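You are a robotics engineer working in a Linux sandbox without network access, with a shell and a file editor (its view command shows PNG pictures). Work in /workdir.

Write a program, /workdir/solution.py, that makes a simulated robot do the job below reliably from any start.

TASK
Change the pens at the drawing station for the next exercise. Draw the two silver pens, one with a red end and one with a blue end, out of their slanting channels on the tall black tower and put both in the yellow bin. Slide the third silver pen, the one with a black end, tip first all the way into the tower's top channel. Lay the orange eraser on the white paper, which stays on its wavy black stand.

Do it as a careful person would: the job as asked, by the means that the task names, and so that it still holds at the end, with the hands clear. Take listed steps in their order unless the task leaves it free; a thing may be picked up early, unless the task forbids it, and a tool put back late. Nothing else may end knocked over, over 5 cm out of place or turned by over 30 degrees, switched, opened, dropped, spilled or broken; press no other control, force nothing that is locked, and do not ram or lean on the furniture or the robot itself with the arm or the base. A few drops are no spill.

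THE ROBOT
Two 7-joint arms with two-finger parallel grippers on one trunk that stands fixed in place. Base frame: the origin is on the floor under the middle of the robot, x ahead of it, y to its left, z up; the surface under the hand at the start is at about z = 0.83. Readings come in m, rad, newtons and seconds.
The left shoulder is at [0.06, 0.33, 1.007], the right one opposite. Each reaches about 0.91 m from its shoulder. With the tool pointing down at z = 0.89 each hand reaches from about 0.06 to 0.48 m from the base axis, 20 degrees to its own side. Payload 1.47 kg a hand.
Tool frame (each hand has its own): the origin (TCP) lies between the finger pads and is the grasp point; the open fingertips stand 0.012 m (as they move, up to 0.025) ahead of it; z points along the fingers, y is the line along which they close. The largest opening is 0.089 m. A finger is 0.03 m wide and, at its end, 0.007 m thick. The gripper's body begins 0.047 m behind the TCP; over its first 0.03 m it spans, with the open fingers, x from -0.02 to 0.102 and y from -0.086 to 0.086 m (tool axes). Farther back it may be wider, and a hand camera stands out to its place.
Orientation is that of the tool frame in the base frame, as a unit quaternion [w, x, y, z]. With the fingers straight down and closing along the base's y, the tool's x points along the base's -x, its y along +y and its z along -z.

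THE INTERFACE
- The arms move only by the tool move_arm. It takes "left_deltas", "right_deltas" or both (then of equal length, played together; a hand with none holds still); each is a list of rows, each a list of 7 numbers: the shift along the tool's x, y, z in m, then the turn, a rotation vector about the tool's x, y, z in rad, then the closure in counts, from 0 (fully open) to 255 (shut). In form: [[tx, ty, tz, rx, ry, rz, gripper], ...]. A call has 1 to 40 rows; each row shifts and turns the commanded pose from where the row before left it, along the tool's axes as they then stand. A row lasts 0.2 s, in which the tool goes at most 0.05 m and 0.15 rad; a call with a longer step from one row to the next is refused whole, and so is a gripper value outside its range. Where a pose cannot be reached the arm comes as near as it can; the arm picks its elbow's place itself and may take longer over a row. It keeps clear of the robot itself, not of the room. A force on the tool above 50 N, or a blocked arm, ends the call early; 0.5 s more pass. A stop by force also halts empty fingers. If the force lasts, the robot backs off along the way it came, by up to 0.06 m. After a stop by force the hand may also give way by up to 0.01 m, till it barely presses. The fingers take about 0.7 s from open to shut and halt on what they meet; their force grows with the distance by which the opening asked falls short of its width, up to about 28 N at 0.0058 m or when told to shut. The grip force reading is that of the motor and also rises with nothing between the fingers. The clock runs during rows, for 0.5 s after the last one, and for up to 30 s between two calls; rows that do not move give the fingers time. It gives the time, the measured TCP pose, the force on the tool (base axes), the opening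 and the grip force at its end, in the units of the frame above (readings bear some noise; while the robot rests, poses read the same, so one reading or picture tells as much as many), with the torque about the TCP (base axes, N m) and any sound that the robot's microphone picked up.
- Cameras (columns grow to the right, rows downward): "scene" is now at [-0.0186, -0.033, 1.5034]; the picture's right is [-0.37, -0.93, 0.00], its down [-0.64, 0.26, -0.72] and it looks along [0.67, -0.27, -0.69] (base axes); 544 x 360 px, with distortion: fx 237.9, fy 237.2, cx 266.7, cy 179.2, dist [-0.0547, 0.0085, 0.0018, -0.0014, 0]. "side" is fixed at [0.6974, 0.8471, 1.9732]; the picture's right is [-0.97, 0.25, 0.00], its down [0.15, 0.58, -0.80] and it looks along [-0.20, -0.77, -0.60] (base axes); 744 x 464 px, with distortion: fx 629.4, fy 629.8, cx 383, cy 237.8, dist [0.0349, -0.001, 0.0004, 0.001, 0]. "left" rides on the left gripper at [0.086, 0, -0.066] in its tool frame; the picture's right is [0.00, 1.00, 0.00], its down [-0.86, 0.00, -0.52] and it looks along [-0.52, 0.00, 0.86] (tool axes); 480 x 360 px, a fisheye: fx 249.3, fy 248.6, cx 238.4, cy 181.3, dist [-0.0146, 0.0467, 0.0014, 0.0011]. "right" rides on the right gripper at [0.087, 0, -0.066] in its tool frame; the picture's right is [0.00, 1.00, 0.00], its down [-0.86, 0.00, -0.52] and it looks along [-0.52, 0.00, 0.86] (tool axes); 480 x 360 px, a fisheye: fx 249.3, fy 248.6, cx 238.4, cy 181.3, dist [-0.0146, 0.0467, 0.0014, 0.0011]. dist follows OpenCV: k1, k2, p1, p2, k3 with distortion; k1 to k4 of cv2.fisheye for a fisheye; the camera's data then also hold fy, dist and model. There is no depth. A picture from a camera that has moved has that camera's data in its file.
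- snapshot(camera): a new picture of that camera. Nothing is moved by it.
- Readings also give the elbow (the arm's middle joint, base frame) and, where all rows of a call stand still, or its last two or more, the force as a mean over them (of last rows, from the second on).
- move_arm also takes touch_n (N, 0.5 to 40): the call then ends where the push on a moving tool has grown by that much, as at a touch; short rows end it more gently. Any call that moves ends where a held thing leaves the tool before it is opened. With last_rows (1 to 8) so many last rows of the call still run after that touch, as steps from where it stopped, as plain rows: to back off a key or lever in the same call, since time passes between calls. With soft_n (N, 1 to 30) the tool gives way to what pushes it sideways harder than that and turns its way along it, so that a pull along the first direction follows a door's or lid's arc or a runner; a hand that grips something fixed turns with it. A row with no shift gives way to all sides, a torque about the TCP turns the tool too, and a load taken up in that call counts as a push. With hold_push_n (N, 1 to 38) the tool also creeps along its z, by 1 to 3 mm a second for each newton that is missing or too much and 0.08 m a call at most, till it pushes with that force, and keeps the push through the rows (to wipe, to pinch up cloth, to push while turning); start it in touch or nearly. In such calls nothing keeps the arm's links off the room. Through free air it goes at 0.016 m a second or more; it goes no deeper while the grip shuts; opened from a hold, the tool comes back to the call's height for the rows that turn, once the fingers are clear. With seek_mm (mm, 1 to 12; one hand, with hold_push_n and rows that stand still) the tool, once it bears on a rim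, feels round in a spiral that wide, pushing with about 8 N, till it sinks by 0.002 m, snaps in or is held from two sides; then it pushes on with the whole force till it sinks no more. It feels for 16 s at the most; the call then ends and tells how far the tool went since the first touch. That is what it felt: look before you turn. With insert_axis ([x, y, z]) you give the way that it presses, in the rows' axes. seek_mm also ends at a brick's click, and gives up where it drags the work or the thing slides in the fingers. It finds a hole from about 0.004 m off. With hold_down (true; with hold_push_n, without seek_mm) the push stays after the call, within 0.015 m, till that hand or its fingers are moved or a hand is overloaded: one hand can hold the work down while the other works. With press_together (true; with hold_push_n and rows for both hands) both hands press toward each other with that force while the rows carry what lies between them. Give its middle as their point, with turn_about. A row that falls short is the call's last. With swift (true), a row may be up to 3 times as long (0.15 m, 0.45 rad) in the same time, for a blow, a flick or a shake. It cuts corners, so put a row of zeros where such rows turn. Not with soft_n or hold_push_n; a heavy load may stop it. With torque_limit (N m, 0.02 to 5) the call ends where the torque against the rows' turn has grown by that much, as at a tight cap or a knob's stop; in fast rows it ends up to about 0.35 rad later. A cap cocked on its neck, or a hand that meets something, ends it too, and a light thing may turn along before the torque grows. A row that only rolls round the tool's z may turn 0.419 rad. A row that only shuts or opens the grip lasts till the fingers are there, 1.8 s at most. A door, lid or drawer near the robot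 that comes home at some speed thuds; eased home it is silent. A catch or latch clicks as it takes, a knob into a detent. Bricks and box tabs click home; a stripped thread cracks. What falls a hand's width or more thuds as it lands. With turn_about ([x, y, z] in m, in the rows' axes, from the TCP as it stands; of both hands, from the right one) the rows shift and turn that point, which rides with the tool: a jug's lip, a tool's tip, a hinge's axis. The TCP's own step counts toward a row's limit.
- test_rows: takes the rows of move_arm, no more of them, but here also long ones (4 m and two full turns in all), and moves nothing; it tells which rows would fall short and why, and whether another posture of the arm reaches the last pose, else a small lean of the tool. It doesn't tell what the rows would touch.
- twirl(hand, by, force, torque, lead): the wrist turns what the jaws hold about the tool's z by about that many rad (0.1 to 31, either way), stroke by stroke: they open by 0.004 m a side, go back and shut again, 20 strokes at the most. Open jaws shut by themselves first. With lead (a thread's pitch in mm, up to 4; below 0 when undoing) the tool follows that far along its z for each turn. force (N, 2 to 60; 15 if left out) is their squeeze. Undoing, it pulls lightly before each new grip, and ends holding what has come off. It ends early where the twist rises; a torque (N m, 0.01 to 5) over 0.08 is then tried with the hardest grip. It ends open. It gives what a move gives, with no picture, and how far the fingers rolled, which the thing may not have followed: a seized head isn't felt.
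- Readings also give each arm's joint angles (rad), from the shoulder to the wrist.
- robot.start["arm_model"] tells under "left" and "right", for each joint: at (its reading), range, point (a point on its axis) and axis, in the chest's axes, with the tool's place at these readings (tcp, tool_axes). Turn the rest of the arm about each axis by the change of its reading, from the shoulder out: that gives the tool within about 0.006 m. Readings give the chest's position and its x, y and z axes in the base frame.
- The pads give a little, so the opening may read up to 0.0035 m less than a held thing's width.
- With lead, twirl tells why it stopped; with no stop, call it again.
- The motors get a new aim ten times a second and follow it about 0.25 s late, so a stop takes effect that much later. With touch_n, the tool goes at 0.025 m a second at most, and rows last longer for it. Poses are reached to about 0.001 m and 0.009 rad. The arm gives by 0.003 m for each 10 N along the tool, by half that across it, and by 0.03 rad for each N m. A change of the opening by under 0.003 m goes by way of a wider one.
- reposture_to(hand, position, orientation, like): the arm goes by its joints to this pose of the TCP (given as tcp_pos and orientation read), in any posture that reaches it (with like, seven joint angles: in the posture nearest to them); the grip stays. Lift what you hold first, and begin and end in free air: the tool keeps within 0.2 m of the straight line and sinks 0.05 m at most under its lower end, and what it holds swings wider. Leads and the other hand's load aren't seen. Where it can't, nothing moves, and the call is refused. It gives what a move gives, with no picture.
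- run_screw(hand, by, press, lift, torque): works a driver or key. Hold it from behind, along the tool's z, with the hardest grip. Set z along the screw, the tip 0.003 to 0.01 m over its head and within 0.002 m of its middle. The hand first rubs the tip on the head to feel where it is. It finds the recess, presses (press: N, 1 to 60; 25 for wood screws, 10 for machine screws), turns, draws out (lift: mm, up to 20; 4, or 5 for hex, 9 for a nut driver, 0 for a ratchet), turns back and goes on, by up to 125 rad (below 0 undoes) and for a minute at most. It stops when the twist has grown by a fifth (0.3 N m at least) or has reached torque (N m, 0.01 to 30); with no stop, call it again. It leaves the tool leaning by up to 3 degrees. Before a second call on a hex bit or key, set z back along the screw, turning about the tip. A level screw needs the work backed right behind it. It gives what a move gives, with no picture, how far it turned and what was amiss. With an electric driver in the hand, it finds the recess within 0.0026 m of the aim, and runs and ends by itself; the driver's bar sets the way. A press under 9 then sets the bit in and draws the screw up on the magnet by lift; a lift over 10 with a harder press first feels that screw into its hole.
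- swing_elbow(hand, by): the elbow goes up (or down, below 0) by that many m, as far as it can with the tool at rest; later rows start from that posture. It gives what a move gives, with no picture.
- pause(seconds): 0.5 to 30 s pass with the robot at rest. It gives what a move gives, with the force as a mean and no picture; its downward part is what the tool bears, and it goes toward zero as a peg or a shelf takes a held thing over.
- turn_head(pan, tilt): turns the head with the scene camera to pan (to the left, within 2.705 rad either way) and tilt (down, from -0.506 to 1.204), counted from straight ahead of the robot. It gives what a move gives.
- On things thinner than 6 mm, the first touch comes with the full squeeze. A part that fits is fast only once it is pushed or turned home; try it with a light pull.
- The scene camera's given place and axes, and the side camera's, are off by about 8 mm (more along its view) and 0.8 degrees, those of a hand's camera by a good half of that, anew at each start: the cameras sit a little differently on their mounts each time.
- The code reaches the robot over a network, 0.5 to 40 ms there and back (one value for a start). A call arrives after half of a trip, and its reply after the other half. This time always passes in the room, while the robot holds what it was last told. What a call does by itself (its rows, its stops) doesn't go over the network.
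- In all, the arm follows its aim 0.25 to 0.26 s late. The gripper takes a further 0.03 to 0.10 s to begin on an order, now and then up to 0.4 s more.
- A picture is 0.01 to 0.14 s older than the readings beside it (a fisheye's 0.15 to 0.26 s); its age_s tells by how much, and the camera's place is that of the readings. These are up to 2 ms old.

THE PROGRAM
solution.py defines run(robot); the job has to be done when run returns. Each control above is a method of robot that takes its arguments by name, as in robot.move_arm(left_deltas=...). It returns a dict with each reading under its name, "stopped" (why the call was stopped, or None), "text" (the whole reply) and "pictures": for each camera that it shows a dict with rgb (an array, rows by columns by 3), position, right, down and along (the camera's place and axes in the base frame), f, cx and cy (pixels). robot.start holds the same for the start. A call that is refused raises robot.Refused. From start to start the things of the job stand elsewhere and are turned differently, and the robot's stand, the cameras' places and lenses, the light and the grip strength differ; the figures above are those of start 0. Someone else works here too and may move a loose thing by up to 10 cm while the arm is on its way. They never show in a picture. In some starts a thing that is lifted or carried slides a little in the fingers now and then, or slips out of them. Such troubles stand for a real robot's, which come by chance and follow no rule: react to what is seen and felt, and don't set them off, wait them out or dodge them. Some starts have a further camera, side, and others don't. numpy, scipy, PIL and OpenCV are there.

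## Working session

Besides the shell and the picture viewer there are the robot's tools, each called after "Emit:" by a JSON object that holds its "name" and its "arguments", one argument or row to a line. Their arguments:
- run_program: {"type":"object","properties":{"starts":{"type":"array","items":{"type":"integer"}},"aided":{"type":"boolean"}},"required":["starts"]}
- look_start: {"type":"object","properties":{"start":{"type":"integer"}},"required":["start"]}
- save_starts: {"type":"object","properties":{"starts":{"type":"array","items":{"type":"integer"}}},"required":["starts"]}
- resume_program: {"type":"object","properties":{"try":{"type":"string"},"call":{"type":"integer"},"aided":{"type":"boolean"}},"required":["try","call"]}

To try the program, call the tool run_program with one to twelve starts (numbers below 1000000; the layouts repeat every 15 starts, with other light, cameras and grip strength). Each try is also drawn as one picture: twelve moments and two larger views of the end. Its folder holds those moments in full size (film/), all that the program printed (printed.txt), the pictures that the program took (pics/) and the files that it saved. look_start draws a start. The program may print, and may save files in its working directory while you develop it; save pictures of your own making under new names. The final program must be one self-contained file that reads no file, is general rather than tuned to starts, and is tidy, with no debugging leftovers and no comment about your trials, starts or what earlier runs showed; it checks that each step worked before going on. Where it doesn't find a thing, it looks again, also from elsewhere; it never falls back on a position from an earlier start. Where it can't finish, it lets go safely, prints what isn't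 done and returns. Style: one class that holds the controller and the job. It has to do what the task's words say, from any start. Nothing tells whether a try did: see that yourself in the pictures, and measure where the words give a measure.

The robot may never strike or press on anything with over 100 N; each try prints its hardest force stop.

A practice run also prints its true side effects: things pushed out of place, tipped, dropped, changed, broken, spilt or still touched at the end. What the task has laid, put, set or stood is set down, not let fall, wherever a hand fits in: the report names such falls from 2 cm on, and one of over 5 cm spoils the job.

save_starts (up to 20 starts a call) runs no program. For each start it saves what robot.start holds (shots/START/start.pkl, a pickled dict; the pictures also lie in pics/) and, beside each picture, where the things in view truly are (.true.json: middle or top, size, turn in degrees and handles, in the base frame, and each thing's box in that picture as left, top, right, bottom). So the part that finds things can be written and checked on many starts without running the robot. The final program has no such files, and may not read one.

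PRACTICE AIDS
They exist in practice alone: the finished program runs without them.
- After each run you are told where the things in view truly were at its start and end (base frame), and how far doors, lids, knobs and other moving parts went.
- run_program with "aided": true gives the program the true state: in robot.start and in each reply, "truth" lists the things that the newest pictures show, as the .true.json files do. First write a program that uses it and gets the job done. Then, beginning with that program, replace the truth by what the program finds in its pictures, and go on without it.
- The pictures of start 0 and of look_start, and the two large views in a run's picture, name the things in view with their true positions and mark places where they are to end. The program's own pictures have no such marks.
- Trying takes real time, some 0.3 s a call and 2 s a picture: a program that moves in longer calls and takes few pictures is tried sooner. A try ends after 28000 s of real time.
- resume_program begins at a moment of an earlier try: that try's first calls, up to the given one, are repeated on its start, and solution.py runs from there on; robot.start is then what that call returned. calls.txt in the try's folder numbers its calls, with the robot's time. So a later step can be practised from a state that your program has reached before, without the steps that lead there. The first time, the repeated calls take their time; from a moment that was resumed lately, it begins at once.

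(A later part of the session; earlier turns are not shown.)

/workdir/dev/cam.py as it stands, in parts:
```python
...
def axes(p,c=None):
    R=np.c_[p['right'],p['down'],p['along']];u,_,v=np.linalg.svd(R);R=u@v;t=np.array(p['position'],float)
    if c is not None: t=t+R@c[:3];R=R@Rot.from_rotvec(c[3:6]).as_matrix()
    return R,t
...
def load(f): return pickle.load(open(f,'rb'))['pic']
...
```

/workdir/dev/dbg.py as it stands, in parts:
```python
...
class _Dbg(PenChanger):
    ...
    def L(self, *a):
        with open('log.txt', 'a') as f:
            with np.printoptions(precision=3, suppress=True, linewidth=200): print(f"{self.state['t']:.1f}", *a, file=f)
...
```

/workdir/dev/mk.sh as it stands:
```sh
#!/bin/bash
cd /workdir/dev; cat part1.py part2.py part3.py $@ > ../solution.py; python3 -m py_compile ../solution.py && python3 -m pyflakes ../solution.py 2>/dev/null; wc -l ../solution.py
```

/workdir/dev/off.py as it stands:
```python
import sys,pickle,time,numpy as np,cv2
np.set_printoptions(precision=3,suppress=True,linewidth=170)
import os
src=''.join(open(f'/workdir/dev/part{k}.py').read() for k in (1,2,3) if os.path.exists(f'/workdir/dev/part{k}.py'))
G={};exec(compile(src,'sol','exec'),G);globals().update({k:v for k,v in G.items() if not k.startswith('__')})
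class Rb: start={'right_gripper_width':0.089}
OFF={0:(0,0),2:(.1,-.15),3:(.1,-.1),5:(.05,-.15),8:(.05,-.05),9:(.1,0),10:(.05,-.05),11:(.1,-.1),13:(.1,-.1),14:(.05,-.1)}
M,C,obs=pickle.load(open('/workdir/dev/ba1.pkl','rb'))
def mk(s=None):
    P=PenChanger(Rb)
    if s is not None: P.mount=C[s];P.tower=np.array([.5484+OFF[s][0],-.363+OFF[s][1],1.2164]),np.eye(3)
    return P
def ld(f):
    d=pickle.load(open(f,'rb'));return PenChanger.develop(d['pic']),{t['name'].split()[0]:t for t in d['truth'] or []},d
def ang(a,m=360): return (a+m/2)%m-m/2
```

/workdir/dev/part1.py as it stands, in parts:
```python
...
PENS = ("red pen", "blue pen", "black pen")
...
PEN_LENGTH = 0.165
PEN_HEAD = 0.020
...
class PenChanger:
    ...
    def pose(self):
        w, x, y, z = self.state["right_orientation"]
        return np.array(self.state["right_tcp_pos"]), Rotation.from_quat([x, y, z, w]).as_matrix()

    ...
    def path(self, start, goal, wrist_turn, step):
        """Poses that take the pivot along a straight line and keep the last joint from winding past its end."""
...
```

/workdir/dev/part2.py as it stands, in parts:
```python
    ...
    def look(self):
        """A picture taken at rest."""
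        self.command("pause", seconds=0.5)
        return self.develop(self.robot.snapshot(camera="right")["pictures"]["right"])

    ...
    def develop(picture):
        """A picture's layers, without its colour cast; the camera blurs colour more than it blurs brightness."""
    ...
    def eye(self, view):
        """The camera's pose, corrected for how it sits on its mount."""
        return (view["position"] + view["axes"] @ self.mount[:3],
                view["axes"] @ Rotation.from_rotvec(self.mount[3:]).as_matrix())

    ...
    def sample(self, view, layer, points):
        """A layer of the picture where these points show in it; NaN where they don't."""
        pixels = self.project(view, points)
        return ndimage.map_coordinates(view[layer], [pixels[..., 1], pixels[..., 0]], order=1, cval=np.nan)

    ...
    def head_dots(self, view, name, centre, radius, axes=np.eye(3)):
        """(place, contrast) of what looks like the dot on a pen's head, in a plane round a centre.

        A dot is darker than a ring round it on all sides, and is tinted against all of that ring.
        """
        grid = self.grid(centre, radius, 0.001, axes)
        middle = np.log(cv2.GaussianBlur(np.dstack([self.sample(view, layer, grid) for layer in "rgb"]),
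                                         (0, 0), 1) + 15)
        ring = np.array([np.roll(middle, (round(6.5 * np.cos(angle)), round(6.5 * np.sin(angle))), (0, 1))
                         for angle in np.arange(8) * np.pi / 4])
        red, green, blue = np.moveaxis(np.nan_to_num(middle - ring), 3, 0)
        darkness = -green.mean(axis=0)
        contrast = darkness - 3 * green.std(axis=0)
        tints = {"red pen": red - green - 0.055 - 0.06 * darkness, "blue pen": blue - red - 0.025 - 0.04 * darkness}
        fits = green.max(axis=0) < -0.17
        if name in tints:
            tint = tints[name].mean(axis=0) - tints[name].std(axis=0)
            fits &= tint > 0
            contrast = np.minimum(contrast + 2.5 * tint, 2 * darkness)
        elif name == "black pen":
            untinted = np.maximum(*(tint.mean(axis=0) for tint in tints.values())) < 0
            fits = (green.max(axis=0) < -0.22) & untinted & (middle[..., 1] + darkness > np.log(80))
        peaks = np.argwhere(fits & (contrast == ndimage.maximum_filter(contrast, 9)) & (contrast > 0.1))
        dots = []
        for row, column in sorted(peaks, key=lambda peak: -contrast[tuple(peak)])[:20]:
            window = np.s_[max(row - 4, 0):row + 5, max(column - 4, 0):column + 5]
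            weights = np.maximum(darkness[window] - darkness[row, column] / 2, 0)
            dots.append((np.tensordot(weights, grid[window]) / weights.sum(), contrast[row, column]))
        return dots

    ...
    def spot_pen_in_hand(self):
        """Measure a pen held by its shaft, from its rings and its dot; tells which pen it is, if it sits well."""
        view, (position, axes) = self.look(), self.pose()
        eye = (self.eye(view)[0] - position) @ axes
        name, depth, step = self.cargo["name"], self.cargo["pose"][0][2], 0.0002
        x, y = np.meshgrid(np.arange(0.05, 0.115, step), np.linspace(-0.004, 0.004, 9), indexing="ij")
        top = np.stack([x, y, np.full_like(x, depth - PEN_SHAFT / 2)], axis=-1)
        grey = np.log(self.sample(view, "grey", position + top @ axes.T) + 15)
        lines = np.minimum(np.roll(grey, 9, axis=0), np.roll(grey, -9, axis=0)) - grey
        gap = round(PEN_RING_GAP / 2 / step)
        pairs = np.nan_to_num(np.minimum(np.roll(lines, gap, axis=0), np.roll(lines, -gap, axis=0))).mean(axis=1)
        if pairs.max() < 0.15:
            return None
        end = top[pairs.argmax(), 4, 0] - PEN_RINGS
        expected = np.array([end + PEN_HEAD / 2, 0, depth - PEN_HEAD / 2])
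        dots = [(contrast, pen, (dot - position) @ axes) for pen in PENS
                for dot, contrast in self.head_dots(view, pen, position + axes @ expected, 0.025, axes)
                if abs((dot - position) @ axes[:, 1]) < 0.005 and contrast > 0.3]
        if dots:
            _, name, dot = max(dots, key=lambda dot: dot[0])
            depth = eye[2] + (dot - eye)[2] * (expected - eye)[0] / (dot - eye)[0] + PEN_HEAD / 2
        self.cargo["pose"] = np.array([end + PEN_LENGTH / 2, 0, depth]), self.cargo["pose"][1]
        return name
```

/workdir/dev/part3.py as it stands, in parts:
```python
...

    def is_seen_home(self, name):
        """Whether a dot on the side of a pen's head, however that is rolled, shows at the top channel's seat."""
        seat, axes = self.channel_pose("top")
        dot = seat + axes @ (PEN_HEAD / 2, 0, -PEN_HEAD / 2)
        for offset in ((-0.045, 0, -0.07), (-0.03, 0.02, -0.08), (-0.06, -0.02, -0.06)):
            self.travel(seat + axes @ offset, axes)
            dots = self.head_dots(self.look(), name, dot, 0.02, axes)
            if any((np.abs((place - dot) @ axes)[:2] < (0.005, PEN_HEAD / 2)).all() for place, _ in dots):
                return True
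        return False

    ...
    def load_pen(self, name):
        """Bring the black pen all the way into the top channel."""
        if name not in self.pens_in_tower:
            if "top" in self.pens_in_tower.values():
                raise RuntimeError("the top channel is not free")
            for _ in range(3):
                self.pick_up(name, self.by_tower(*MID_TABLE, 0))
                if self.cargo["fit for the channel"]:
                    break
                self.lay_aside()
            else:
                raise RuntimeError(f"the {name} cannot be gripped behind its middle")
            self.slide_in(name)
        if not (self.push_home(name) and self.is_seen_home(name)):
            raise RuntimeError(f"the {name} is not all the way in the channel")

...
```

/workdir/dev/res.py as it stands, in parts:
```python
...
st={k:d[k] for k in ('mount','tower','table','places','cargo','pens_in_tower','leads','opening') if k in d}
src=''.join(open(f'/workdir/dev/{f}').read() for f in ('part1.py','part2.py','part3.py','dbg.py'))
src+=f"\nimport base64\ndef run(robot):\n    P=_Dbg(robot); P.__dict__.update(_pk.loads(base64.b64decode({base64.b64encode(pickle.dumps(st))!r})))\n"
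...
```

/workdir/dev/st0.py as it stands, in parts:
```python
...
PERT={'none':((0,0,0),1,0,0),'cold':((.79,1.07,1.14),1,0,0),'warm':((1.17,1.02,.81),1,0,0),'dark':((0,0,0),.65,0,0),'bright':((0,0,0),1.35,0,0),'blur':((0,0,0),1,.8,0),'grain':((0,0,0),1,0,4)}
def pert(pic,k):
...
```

```bash
cd /workdir/dev; cat > st1.py <<'E'
from st0 import *
R=pickle.load(open('st0.pkl','rb'))
W=[r for r in R if r[0]=='hand' and r[2]!='ok']
for kind,k,res,f in W:
    d=pickle.load(open('/workdir/runs/'+f,'rb'))
    o=[]
    for kk in ('none',k):
        P=mk(); P.mount=d['mount'];P.tower=d['tower'];P.table=d['table'];P.cargo=dict(d['cargo']);P.places=dict(d['places']);P.state=d['read']
        v=P.develop(pert(d['pic'],kk)); P.look=lambda: v
        hd=P.head_dots; L=[]
        def spy(*a,**kw):
            r=hd(*a,**kw); L.append((a[1][:3],[round(c,2) for _,c in r[:2]])); return r
        P.head_dots=spy
        nm=P.spot_pen_in_hand(); o.append((nm,np.round(P.cargo['pose'][0]*1000,1),L))
    print(k,res,f,round(d['pic']['rgb'].mean()));print('   ',o[0]);print('   ',o[1])
E
python3 st1.py; cat tw1.py
```

```text
dark WRONG 027_start104/v014.pkl 122
    ('black pen', array([40.1,  0. , 16.5]), [('red', []), ('blu', []), ('bla', [])])
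    ('blue pen', array([40.1,  0. , 16.8]), [('red', []), ('blu', [np.float32(0.69)]), ('bla', [])])
warm WRONG 027_start106/v014.pkl 135
    ('black pen', array([41.3,  0. , 16.5]), [('red', []), ('blu', []), ('bla', [])])
    ('blue pen', array([41.3,  0. , 15.9]), [('red', []), ('blu', [np.float32(0.82)]), ('bla', [])])
dark WRONG 027_start106/v014.pkl 135
    ('black pen', array([41.3,  0. , 16.5]), [('red', []), ('blu', []), ('bla', [])])
    ('blue pen', array([41.3,  0. , 15.9]), [('red', []), ('blu', [np.float32(0.78)]), ('bla', [])])
grain WRONG 027_start106/v014.pkl 135
    ('black pen', array([41.3,  0. , 16.5]), [('red', []), ('blu', []), ('bla', [])])
    ('blue pen', array([41.3,  0. , 15.9]), [('red', []), ('blu', [np.float32(0.86)]), ('bla', [])])
grain WRONG 027_start107/v015.pkl 87
    ('black pen', array([41.3,  0. , 17.6]), [('red', []), ('blu', []), ('bla', [np.float32(0.66)])])
    ('blue pen', array([41.3,  0. , 17.6]), [('red', []), ('blu', [np.float32(0.69)]), ('bla', [np.float32(0.68)])])
dark WRONG 027_start108/v019.pkl 110
    ('black pen', array([40.3,  0. , 16.8]), [('red', []), ('blu', []), ('bla', [np.float32(0.85)])])
    ('blue pen', array([40.3,  0. , 16.8]), [('red', []), ('blu', [np.float32(0.74)]), ('bla', [])])
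dark WRONG 027_start110/v015.pkl 119
    ('black pen', array([39.7,  0. , 13.1]), [('red', []), ('blu', []), ('bla', [np.float32(0.84)])])
    ('black pen', array([39.7,  0. , 16.5]), [('red', []), ('blu', []), ('bla', [])])
dark WRONG 027_start113/v014.pkl 111
    ('black pen', array([43.1,  0. , 18.1]), [('red', []), ('blu', []), ('bla', [np.float32(0.82)])])
    ('blue pen', array([43.1,  0. , 18.1]), [('red', []), ('blu', [np.float32(0.77)]), ('bla', [])])
dark WRONG 027_start113/v023.pkl 110
    ('black pen', array([41.1,  0. , 16.5]), [('red', []), ('blu', []), ('bla', [])])
    ('blue pen', array([41.1,  0. , 16.8]), [('red', []), ('blu', [np.float32(0.62)]), ('bla', [])])
grain WRONG 027_start113/v023.pkl 110
    ('black pen', array([41.1,  0. , 16.5]), [('red', []), ('blu', []), ('bla', [])])
    ('blue pen', array([41.1,  0. , 16.8]), [('red', []), ('blu', [np.float32(0.76)]), ('bla', [])])
grain WRONG 027_start114/v015.pkl 118
    ('black pen', array([42.7,  0. , 16. ]), [('red', []), ('blu', []), ('bla', [np.float32(0.82)])])
    ('blue pen', array([42.7,  0. , 16. ]), [('red', []), ('blu', [np.float32(0.92)]), ('bla', [])])
none miss 028_start105/v027.pkl 120
    (None, array([41.5, -0. , 16.5]), [])
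    (None, array([41.5, -0. , 16.5]), [])
grain WRONG 028_start117/v014.pkl 134
    ('black pen', array([40.9,  0. , 16.5]), [('red', []), ('blu', []), ('bla', [])])
    ('blue pen', array([40.9,  0. , 15.8]), [('red', []), ('blu', [np.float32(0.73)]), ('bla', [])])
grain WRONG 028_start117/v015.pkl 116
    ('black pen', array([42.1,  0. , 15.8]), [('red', []), ('blu', []), ('bla', [np.float32(0.78)])])
    ('blue pen', array([42.1,  0. , 15.9]), [('red', []), ('blu', [np.float32(0.83), np.float32(0.12)]), ('bla', [])])
grain WRONG 028_start121/v019.pkl 129
    ('black pen', array([41.3,  0. , 16.5]), [('red', []), ('blu', []), ('bla', [])])
    ('blue pen', array([41.3,  0. , 16.9]), [('red', []), ('blu', [np.float32(0.61)]), ('bla', [])])
from off import *
S=pickle.load(open('tw.pkl','rb'))
def trial(pics):
    P=mk(); vs=[P.develop(p) for p in pics]; P.tower=P.spot_pen_ends(vs[0])[0],np.eye(3)
    it=iter(vs[1:]); P.look=lambda: next(it); P.reach=lambda *a: None
    res=[]; f=P.fit_tower
    def ft(s): r=f(s); res.append((len(s),r)); return r
    P.fit_tower=ft
    return P,P.measure_tower(np.zeros(3)),res,vs
if __name__=='__main__':
    for n,pics,T in S:
        t=time.time();P,ok,res,vs=trial(pics)
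        print(n[4:],ok,(1000*(P.tower[0]-T)).round(1),round(P.bearing(P.tower[1][:,0]),1),res[-1][0],round(res[-1][1],2),(1000*P.mount).round(),round(time.time()-t,1))
```

```bash
cd /workdir/dev; cat > st2.py <<'E'
from st0 import *
J=[]
for lg in sorted(glob.glob('/workdir/runs/*/log.txt')):
    for l in open(lg):
        w=l.split()
        if len(w)>3 and w[1]=='LOOK' and w[3]=='spot_pen_in_hand':
            f=os.path.dirname(lg)+f'/{w[2]}.pkl'
            if os.path.exists(f): J.append(f)
print(len(J))
def one(f):
    d=pickle.load(open(f,'rb')); out=[]
    if not d.get('cargo'): return []
    for k in PERT:
        P=mk(); P.mount=d['mount'];P.tower=d['tower'];P.table=d['table'];P.cargo=dict(d['cargo']);P.places=dict(d['places']);P.state=d['read']
        v=P.develop(pert(d['pic'],k)); P.look=lambda: v
        hd=P.head_dots; L=[]
        def spy(view,name,centre,radius,axes):
            if not L:
                pos,ax=P.pose()
                r=[x for x in hd(view,None,centre,radius,axes) if abs((x[0]-pos)@ax[:,1])<0.005]
                if r:
                    grid=P.grid(r[0][0],0.01,0.001,axes)
                    m=np.log(cv2.GaussianBlur(np.dstack([P.sample(view,l,grid) for l in 'rgb']),(0,0),1)+15)
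                    ring=np.array([m[10+round(6.5*np.cos(a)),10+round(6.5*np.sin(a))] for a in np.arange(8)*np.pi/4])
                    R,G,B=(m[10,10]-ring).T; dk=-G.mean()
                    L.append((r[0][1],dk,(R-G).mean(),(R-G).std(),(B-R).mean(),(B-R).std(),np.exp(m[10,10])-15,np.exp(ring.mean(0))-15))
                else: L.append(None)
            return hd(view,name,centre,radius,axes)
        P.head_dots=spy
        nm=P.spot_pen_in_hand()
        out.append((f[14:],d['cargo']['name'],k,nm,L[0] if L else None))
    return out
if __name__=='__main__':
    with mp.Pool(2) as p: R=sum(p.map(one,J,1),[])
    pickle.dump(R,open('st2.pkl','wb'))
    for name in PENS if 0 else ('red pen','blue pen','black pen'):
        for k in PERT:
            X=[r for r in R if r[1]==name and r[2]==k]; V=np.array([r[4][:6] for r in X if r[4]])
            if len(V): print(name,k,len(X),len(V),'contrast',np.percentile(V[:,0],[0,50,100]).round(2),'dark',np.percentile(V[:,1],[0,50,100]).round(2),'r-g',np.percentile(V[:,2],[0,50,100]).round(2),'b-r',np.percentile(V[:,4],[0,5,50,95,100]).round(2))
E
time python3 st2.py
```

```text
152
blue pen none 1 1 contrast [0.2 0.2 0.2] dark [0.29 0.29 0.29] r-g [-0.2 -0.2 -0.2] b-r [0.65 0.65 0.65 0.65 0.65]
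blue pen cold 1 1 contrast [0.19 0.19 0.19] dark [0.29 0.29 0.29] r-g [-0.22 -0.22 -0.22] b-r [0.66 0.66 0.66 0.66 0.66]
blue pen warm 1 1 contrast [0.2 0.2 0.2] dark [0.29 0.29 0.29] r-g [-0.2 -0.2 -0.2] b-r [0.66 0.66 0.66 0.66 0.66]
blue pen dark 1 1 contrast [0.18 0.18 0.18] dark [0.26 0.26 0.26] r-g [-0.18 -0.18 -0.18] b-r [0.59 0.59 0.59 0.59 0.59]
blue pen bright 1 1 contrast [0.21 0.21 0.21] dark [0.31 0.31 0.31] r-g [-0.22 -0.22 -0.22] b-r [0.69 0.69 0.69 0.69 0.69]
blue pen blur 1 1 contrast [0.18 0.18 0.18] dark [0.28 0.28 0.28] r-g [-0.19 -0.19 -0.19] b-r [0.61 0.61 0.61 0.61 0.61]
blue pen grain 1 1 contrast [0.19 0.19 0.19] dark [0.32 0.32 0.32] r-g [-0.21 -0.21 -0.21] b-r [0.68 0.68 0.68 0.68 0.68]
black pen none 151 148 contrast [0.42 0.76 0.95] dark [0.54 0.89 1.03] r-g [-0.18 -0.    0.03] b-r [-0.18 -0.03  0.01  0.14  0.6 ]
black pen cold 151 148 contrast [0.42 0.76 0.95] dark [0.53 0.89 1.03] r-g [-0.21 -0.01  0.03] b-r [-0.2  -0.03  0.01  0.14  0.61]
black pen warm 151 148 contrast [0.42 0.76 0.95] dark [0.54 0.89 1.03] r-g [-0.18 -0.    0.15] b-r [-0.2  -0.03  0.01  0.16  0.6 ]
black pen dark 151 148 contrast [0.37 0.67 0.88] dark [0.48 0.8  0.96] r-g [-0.16 -0.01  0.03] b-r [-0.07 -0.03  0.02  0.17  0.53]
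black pen bright 151 148 contrast [0.45 0.81 1.01] dark [0.57 0.94 1.1 ] r-g [-0.2  -0.    0.06] b-r [-0.29 -0.05  0.01  0.12  0.64]
black pen blur 151 148 contrast [0.38 0.71 0.86] dark [0.51 0.83 0.98] r-g [-0.16 -0.    0.03] b-r [-0.19 -0.04  0.01  0.1   0.55]
black pen grain 151 148 contrast [0.42 0.78 0.98] dark [0.54 0.91 1.06] r-g [-0.21  0.01  0.13] b-r [-0.21 -0.06  0.03  0.15  0.61]
real	0m53.183s
user	1m40.226s
sys	0m3.214s
```

```bash
cd /workdir/dev; python3 - <<'E'
import pickle,numpy as np
from PIL import Image
R=pickle.load(open('st2.pkl','rb'))
X=sorted([r for r in R if r[2]=='none' and r[4]],key=lambda r:-r[4][4])
for r in X[:22]: print(r[0],r[1],r[3],np.round(r[4][:6],2),r[4][6].round(),r[4][7].round())
ims=[]
for r in X[:1]+X[3:6]+X[8:12]:
    d=pickle.load(open('/workdir/runs/'+r[0],'rb')); ims.append(d['pic']['rgb'][140:360,160:320])
Image.fromarray(np.vstack([np.hstack(ims[:4]),np.hstack(ims[4:])])).resize((1280,880),Image.BICUBIC).save('/tmp/h.png')
E
```

```text
025_start30/v025.pkl blue pen blue pen [ 0.2   0.29 -0.2   0.01  0.65  0.02] [42. 54. 95.] [79. 78. 79.]
016_start4/v124.pkl black pen blue pen [ 0.42  0.54 -0.18  0.01  0.6   0.01] [33. 42. 70.] [83. 83. 81.]
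027_start107/v014.pkl black pen blue pen [ 0.69  0.75 -0.06  0.01  0.21  0.07] [32. 27. 18.] [92. 74. 46.]
027_start114/v014.pkl black pen blue pen [ 0.87  1.02 -0.04  0.01  0.17  0.05] [21. 18. 13.] [88. 75. 53.]
019_start25/v040.pkl black pen blue pen [ 0.74  0.89 -0.03  0.01  0.17  0.07] [40. 33. 19.] [123. 102.  58.]
025_start32/v013.pkl black pen blue pen [ 0.78  0.87 -0.03  0.01  0.16  0.05] [51. 43. 28.] [147. 123.  75.]
025_start31/v025.pkl black pen blue pen [ 0.77  0.91 -0.04  0.01  0.15  0.03] [37. 31. 20.] [118.  99.  64.]
019_start28/v030.pkl black pen black pen [ 0.6   0.81 -0.04  0.02  0.15  0.1 ] [52. 47. 37.] [142. 124.  90.]
019_start24/v061.pkl black pen blue pen [ 0.88  0.98 -0.01  0.01  0.14  0.06] [29. 21.  6.] [102.  81.  33.]
021_start25/v020.pkl black pen blue pen [ 0.68  0.86 -0.03  0.01  0.13  0.07] [30. 25. 16.] [96. 81. 51.]
019_start23/v016.pkl black pen black pen [ 0.81  0.93 -0.03  0.01  0.13  0.06] [32. 25. 15.] [107.  87.  53.]
028_start118/v014.pkl black pen black pen [ 0.69  0.89 -0.03  0.02  0.12  0.08] [37. 33. 27.] [114. 101.  77.]
023_start24/v071.pkl black pen black pen [ 0.77  0.92 -0.03  0.01  0.1   0.06] [28. 24. 18.] [96. 83. 62.]
027_start106/v014.pkl black pen black pen [ 0.8   0.9  -0.02  0.01  0.1   0.03] [37. 32. 24.] [117. 101.  73.]
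022_start23/v093.pkl black pen black pen [0.84 0.95 0.02 0.01 0.1  0.1 ] [21. 16.  2.] [77. 65. 24.]
028_start117/v014.pkl black pen black pen [ 0.68  0.82 -0.03  0.01  0.1   0.06] [47. 43. 38.] [131. 117.  98.]
019_start28/v043.pkl black pen black pen [ 0.64  0.92 -0.01  0.01  0.1   0.1 ] [30. 25. 17.] [98. 85. 59.]
027_start113/v014.pkl black pen black pen [ 0.82  0.96 -0.01  0.01  0.1   0.05] [37. 30. 19.] [121. 103.  67.]
027_start104/v014.pkl black pen black pen [ 0.77  0.88 -0.04  0.01  0.09  0.04] [36. 31. 24.] [111.  96.  73.]
019_start25/v017.pkl black pen black pen [ 0.69  0.86 -0.02  0.01  0.09  0.03] [29. 26. 24.] [90. 81. 70.]
027_start113/v023.pkl black pen black pen [ 0.67  0.82 -0.01  0.01  0.09  0.05] [54. 46. 36.] [144. 124.  92.]
019_start24/v066.pkl black pen black pen [ 0.83  0.94 -0.02  0.01  0.09  0.05] [27. 21.  8.] [95. 78. 41.]
```

View /tmp/h.png

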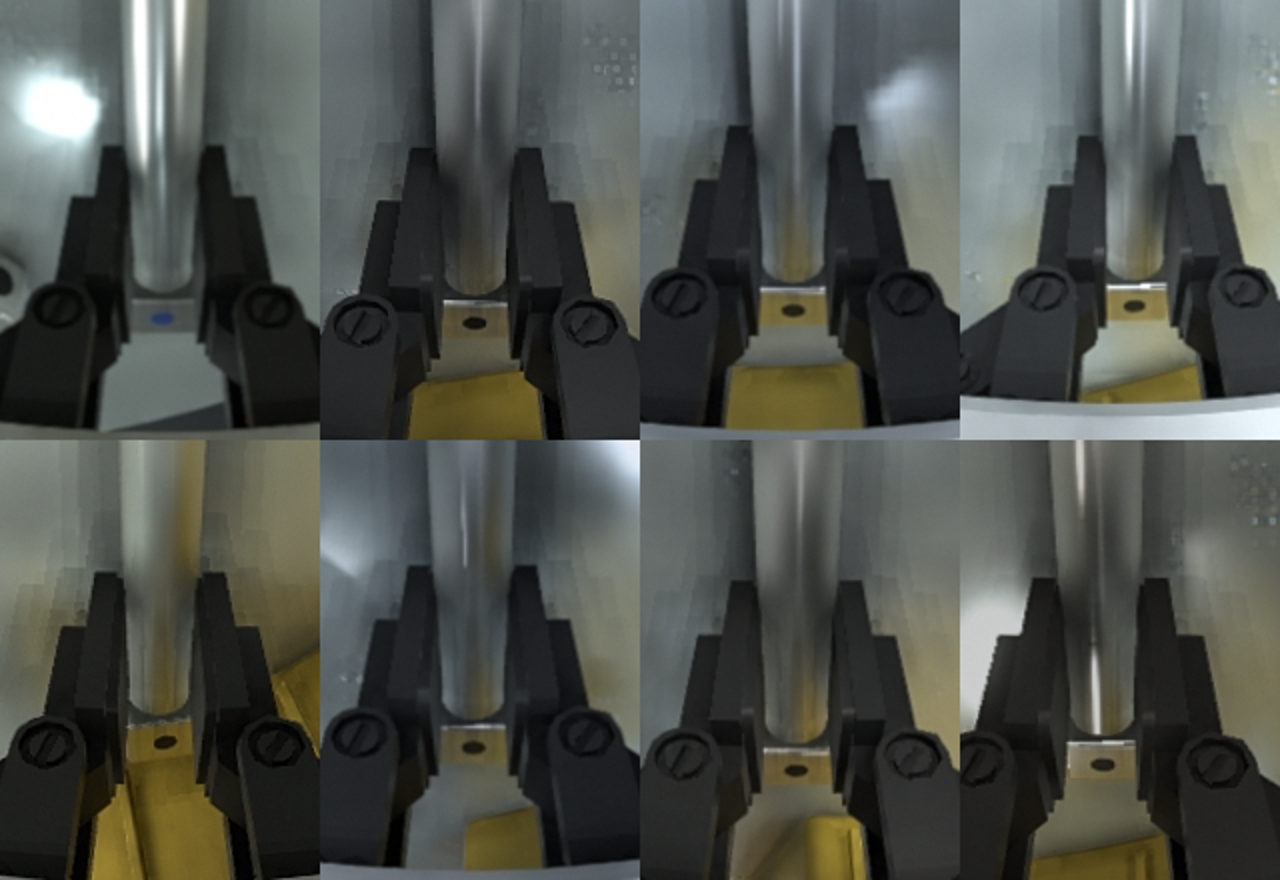

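```bash
cd /workdir/dev; cp part2.py bak/part2_pre_hand.py; cp part3.py bak/part3_pre_hand.py; python3 - <<'E'
s=open('part2.py').read()
old=s[s.index("        dots = [(contrast, pen, (dot - position) @ axes) for pen in PENS"):s.index("        self.cargo[\"pose\"] = np.array([end + PEN_LENGTH / 2")]
new='''        dots = [dot for dot, contrast in self.head_dots(view, None, position + axes @ expected, 0.025, axes)
                if abs((dot - position) @ axes[:, 1]) < 0.005 and contrast > 0.15]
        if dots:
            patch, sight = self.grid(dots[0], 0.001, 0.001, axes), (dots[0] - position) @ axes - eye
            tint, colour = max((self.sample(view, colour, patch).mean(), colour) for colour in ("red", "blue"))
            name = f"{colour} pen" if tint > 0.06 else "black pen"
            depth = eye[2] + sight[2] * (expected - eye)[0] / sight[0] + PEN_HEAD / 2
'''
s=s.replace(old,new)
s=s.replace("for tint in tints.values())) < 0\n","for tint in tints.values())) < 0.015 * self.vain_searches\n")
open('part2.py','w').write(s)
s=open('part3.py').read()
s=s.replace("def is_seen_home(self, name):","def is_seen_home(self):").replace("self.is_seen_home(name)","self.is_seen_home()").replace("dots = self.head_dots(self.look(), name, dot, 0.02, axes)","dots = self.head_dots(self.look(), None, dot, 0.02, axes)")
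open('part3.py','w').write(s)
E
cat off.py | head -30; grep -n is_seen_home dbg.py
cat > st3.py <<'E'
from st0 import *
from st2 import J
def one(f):
    d=pickle.load(open(f,'rb')); out=[]
    if not d.get('cargo'): return []
    for k in PERT:
        P=mk(); P.mount=d['mount'];P.tower=d['tower'];P.table=d['table'];P.cargo=dict(d['cargo']);P.places=dict(d['places']);P.state=d['read']
        v=P.develop(pert(d['pic'],k)); P.look=lambda: v
        sm=P.sample; L=[]
        def spy(view,l,pts):
            r=sm(view,l,pts)
            if l in('red','blue'): L.append(r.mean())
            return r
        P.sample=spy
        nm=P.spot_pen_in_hand()
        out.append((f[14:],d['cargo']['name'],k,nm,L,P.cargo['pose'][0],d['cargo']['pose'][0]))
    return out
if __name__=='__main__':
    with mp.Pool(2) as p: R=sum(p.map(one,J,1),[])
    pickle.dump(R,open('st3.pkl','wb'))
    ref={r[0]:r[5] for r in R if r[2]=='none'}
    for k in PERT:
        X=[r for r in R if r[2]==k]; V=np.array([r[4] for r in X if r[4] and r[3]=='black pen'])
        print(k,collections.Counter(r[3] for r in X),len(V),'max tint of black',V.max(0).round(3),'others',[(r[0],np.round(r[4],2)) for r in X if r[3] in('blue pen','red pen')],'maxdev',max(np.abs(r[5]-ref[r[0]]).max() for r in X).round(4))
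    print(np.percentile([1000*r[5][2] for r in R if r[2]=='none'],[0,5,50,95,100]))
E
time python3 st3.py
```

```text
import sys,pickle,time,numpy as np,cv2
np.set_printoptions(precision=3,suppress=True,linewidth=170)
import os
src=''.join(open(f'/workdir/dev/part{k}.py').read() for k in (1,2,3) if os.path.exists(f'/workdir/dev/part{k}.py'))
G={};exec(compile(src,'sol','exec'),G);globals().update({k:v for k,v in G.items() if not k.startswith('__')})
class Rb: start={'right_gripper_width':0.089}
OFF={0:(0,0),2:(.1,-.15),3:(.1,-.1),5:(.05,-.15),8:(.05,-.05),9:(.1,0),10:(.05,-.05),11:(.1,-.1),13:(.1,-.1),14:(.05,-.1)}
M,C,obs=pickle.load(open('/workdir/dev/ba1.pkl','rb'))
def mk(s=None):
    P=PenChanger(Rb)
    if s is not None: P.mount=C[s];P.tower=np.array([.5484+OFF[s][0],-.363+OFF[s][1],1.2164]),np.eye(3)
    return P
def ld(f):
    d=pickle.load(open(f,'rb'));return PenChanger.develop(d['pic']),{t['name'].split()[0]:t for t in d['truth'] or []},d
def ang(a,m=360): return (a+m/2)%m-m/2
46:for _n in 'find_tower measure_tower fit_tower spot_pen_in_hand push_home is_seen_home is_seen_in_bin is_seen_on_paper set_down clear_pen load_pen lay_eraser survey lay_aside drag_clear unwind'.split(): _wrap(_n)
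152
none Counter({'black pen': 147, None: 3, 'blue pen': 2}) 147 max tint of black [0.018 0.005] others [('016_start4/v124.pkl', array([-0.2 ,  0.15], dtype=float32)), ('025_start30/v025.pkl', array([-0.22,  0.17], dtype=float32))] maxdev 0.0
cold Counter({'black pen': 147, None: 3, 'blue pen': 2}) 147 max tint of black [0.018 0.016] others [('016_start4/v124.pkl', array([-0.2 ,  0.14], dtype=float32)), ('025_start30/v025.pkl', array([-0.22,  0.17], dtype=float32))] maxdev 0.0
warm Counter({'black pen': 147, None: 3, 'blue pen': 2}) 147 max tint of black [0.021 0.005] others [('016_start4/v124.pkl', array([-0.2 ,  0.15], dtype=float32)), ('025_start30/v025.pkl', array([-0.22,  0.17], dtype=float32))] maxdev 0.0
dark Counter({'black pen': 147, None: 3, 'blue pen': 2}) 147 max tint of black [0.017 0.005] others [('016_start4/v124.pkl', array([-0.17,  0.13], dtype=float32)), ('025_start30/v025.pkl', array([-0.19,  0.15], dtype=float32))] maxdev 0.0002
bright Counter({'black pen': 147, None: 3, 'blue pen': 2}) 147 max tint of black [0.021 0.006] others [('016_start4/v124.pkl', array([-0.21,  0.16], dtype=float32)), ('025_start30/v025.pkl', array([-0.23,  0.18], dtype=float32))] maxdev 0.0002
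blur Counter({'black pen': 147, None: 3, 'blue pen': 2}) 147 max tint of black [0.019 0.005] others [('016_start4/v124.pkl', array([-0.18,  0.14], dtype=float32)), ('025_start30/v025.pkl', array([-0.21,  0.16], dtype=float32))] maxdev 0.0002
grain Counter({'black pen': 147, None: 3, 'blue pen': 2}) 147 max tint of black [0.039 0.028] others [('016_start4/v124.pkl', array([-0.2 ,  0.14], dtype=float32)), ('025_start30/v025.pkl', array([-0.23,  0.18], dtype=float32))] maxdev 0.0002
[13.091 14.675 16.443 19.565 20.993]
real	0m46.579s
user	1m27.744s
sys	0m3.449s
```

```bash
cd /workdir/dev; ./mk.sh; awk 'length>120' ../solution.py; cp ../solution.py bak/final_b.py
```

```text
1368 ../solution.py
```

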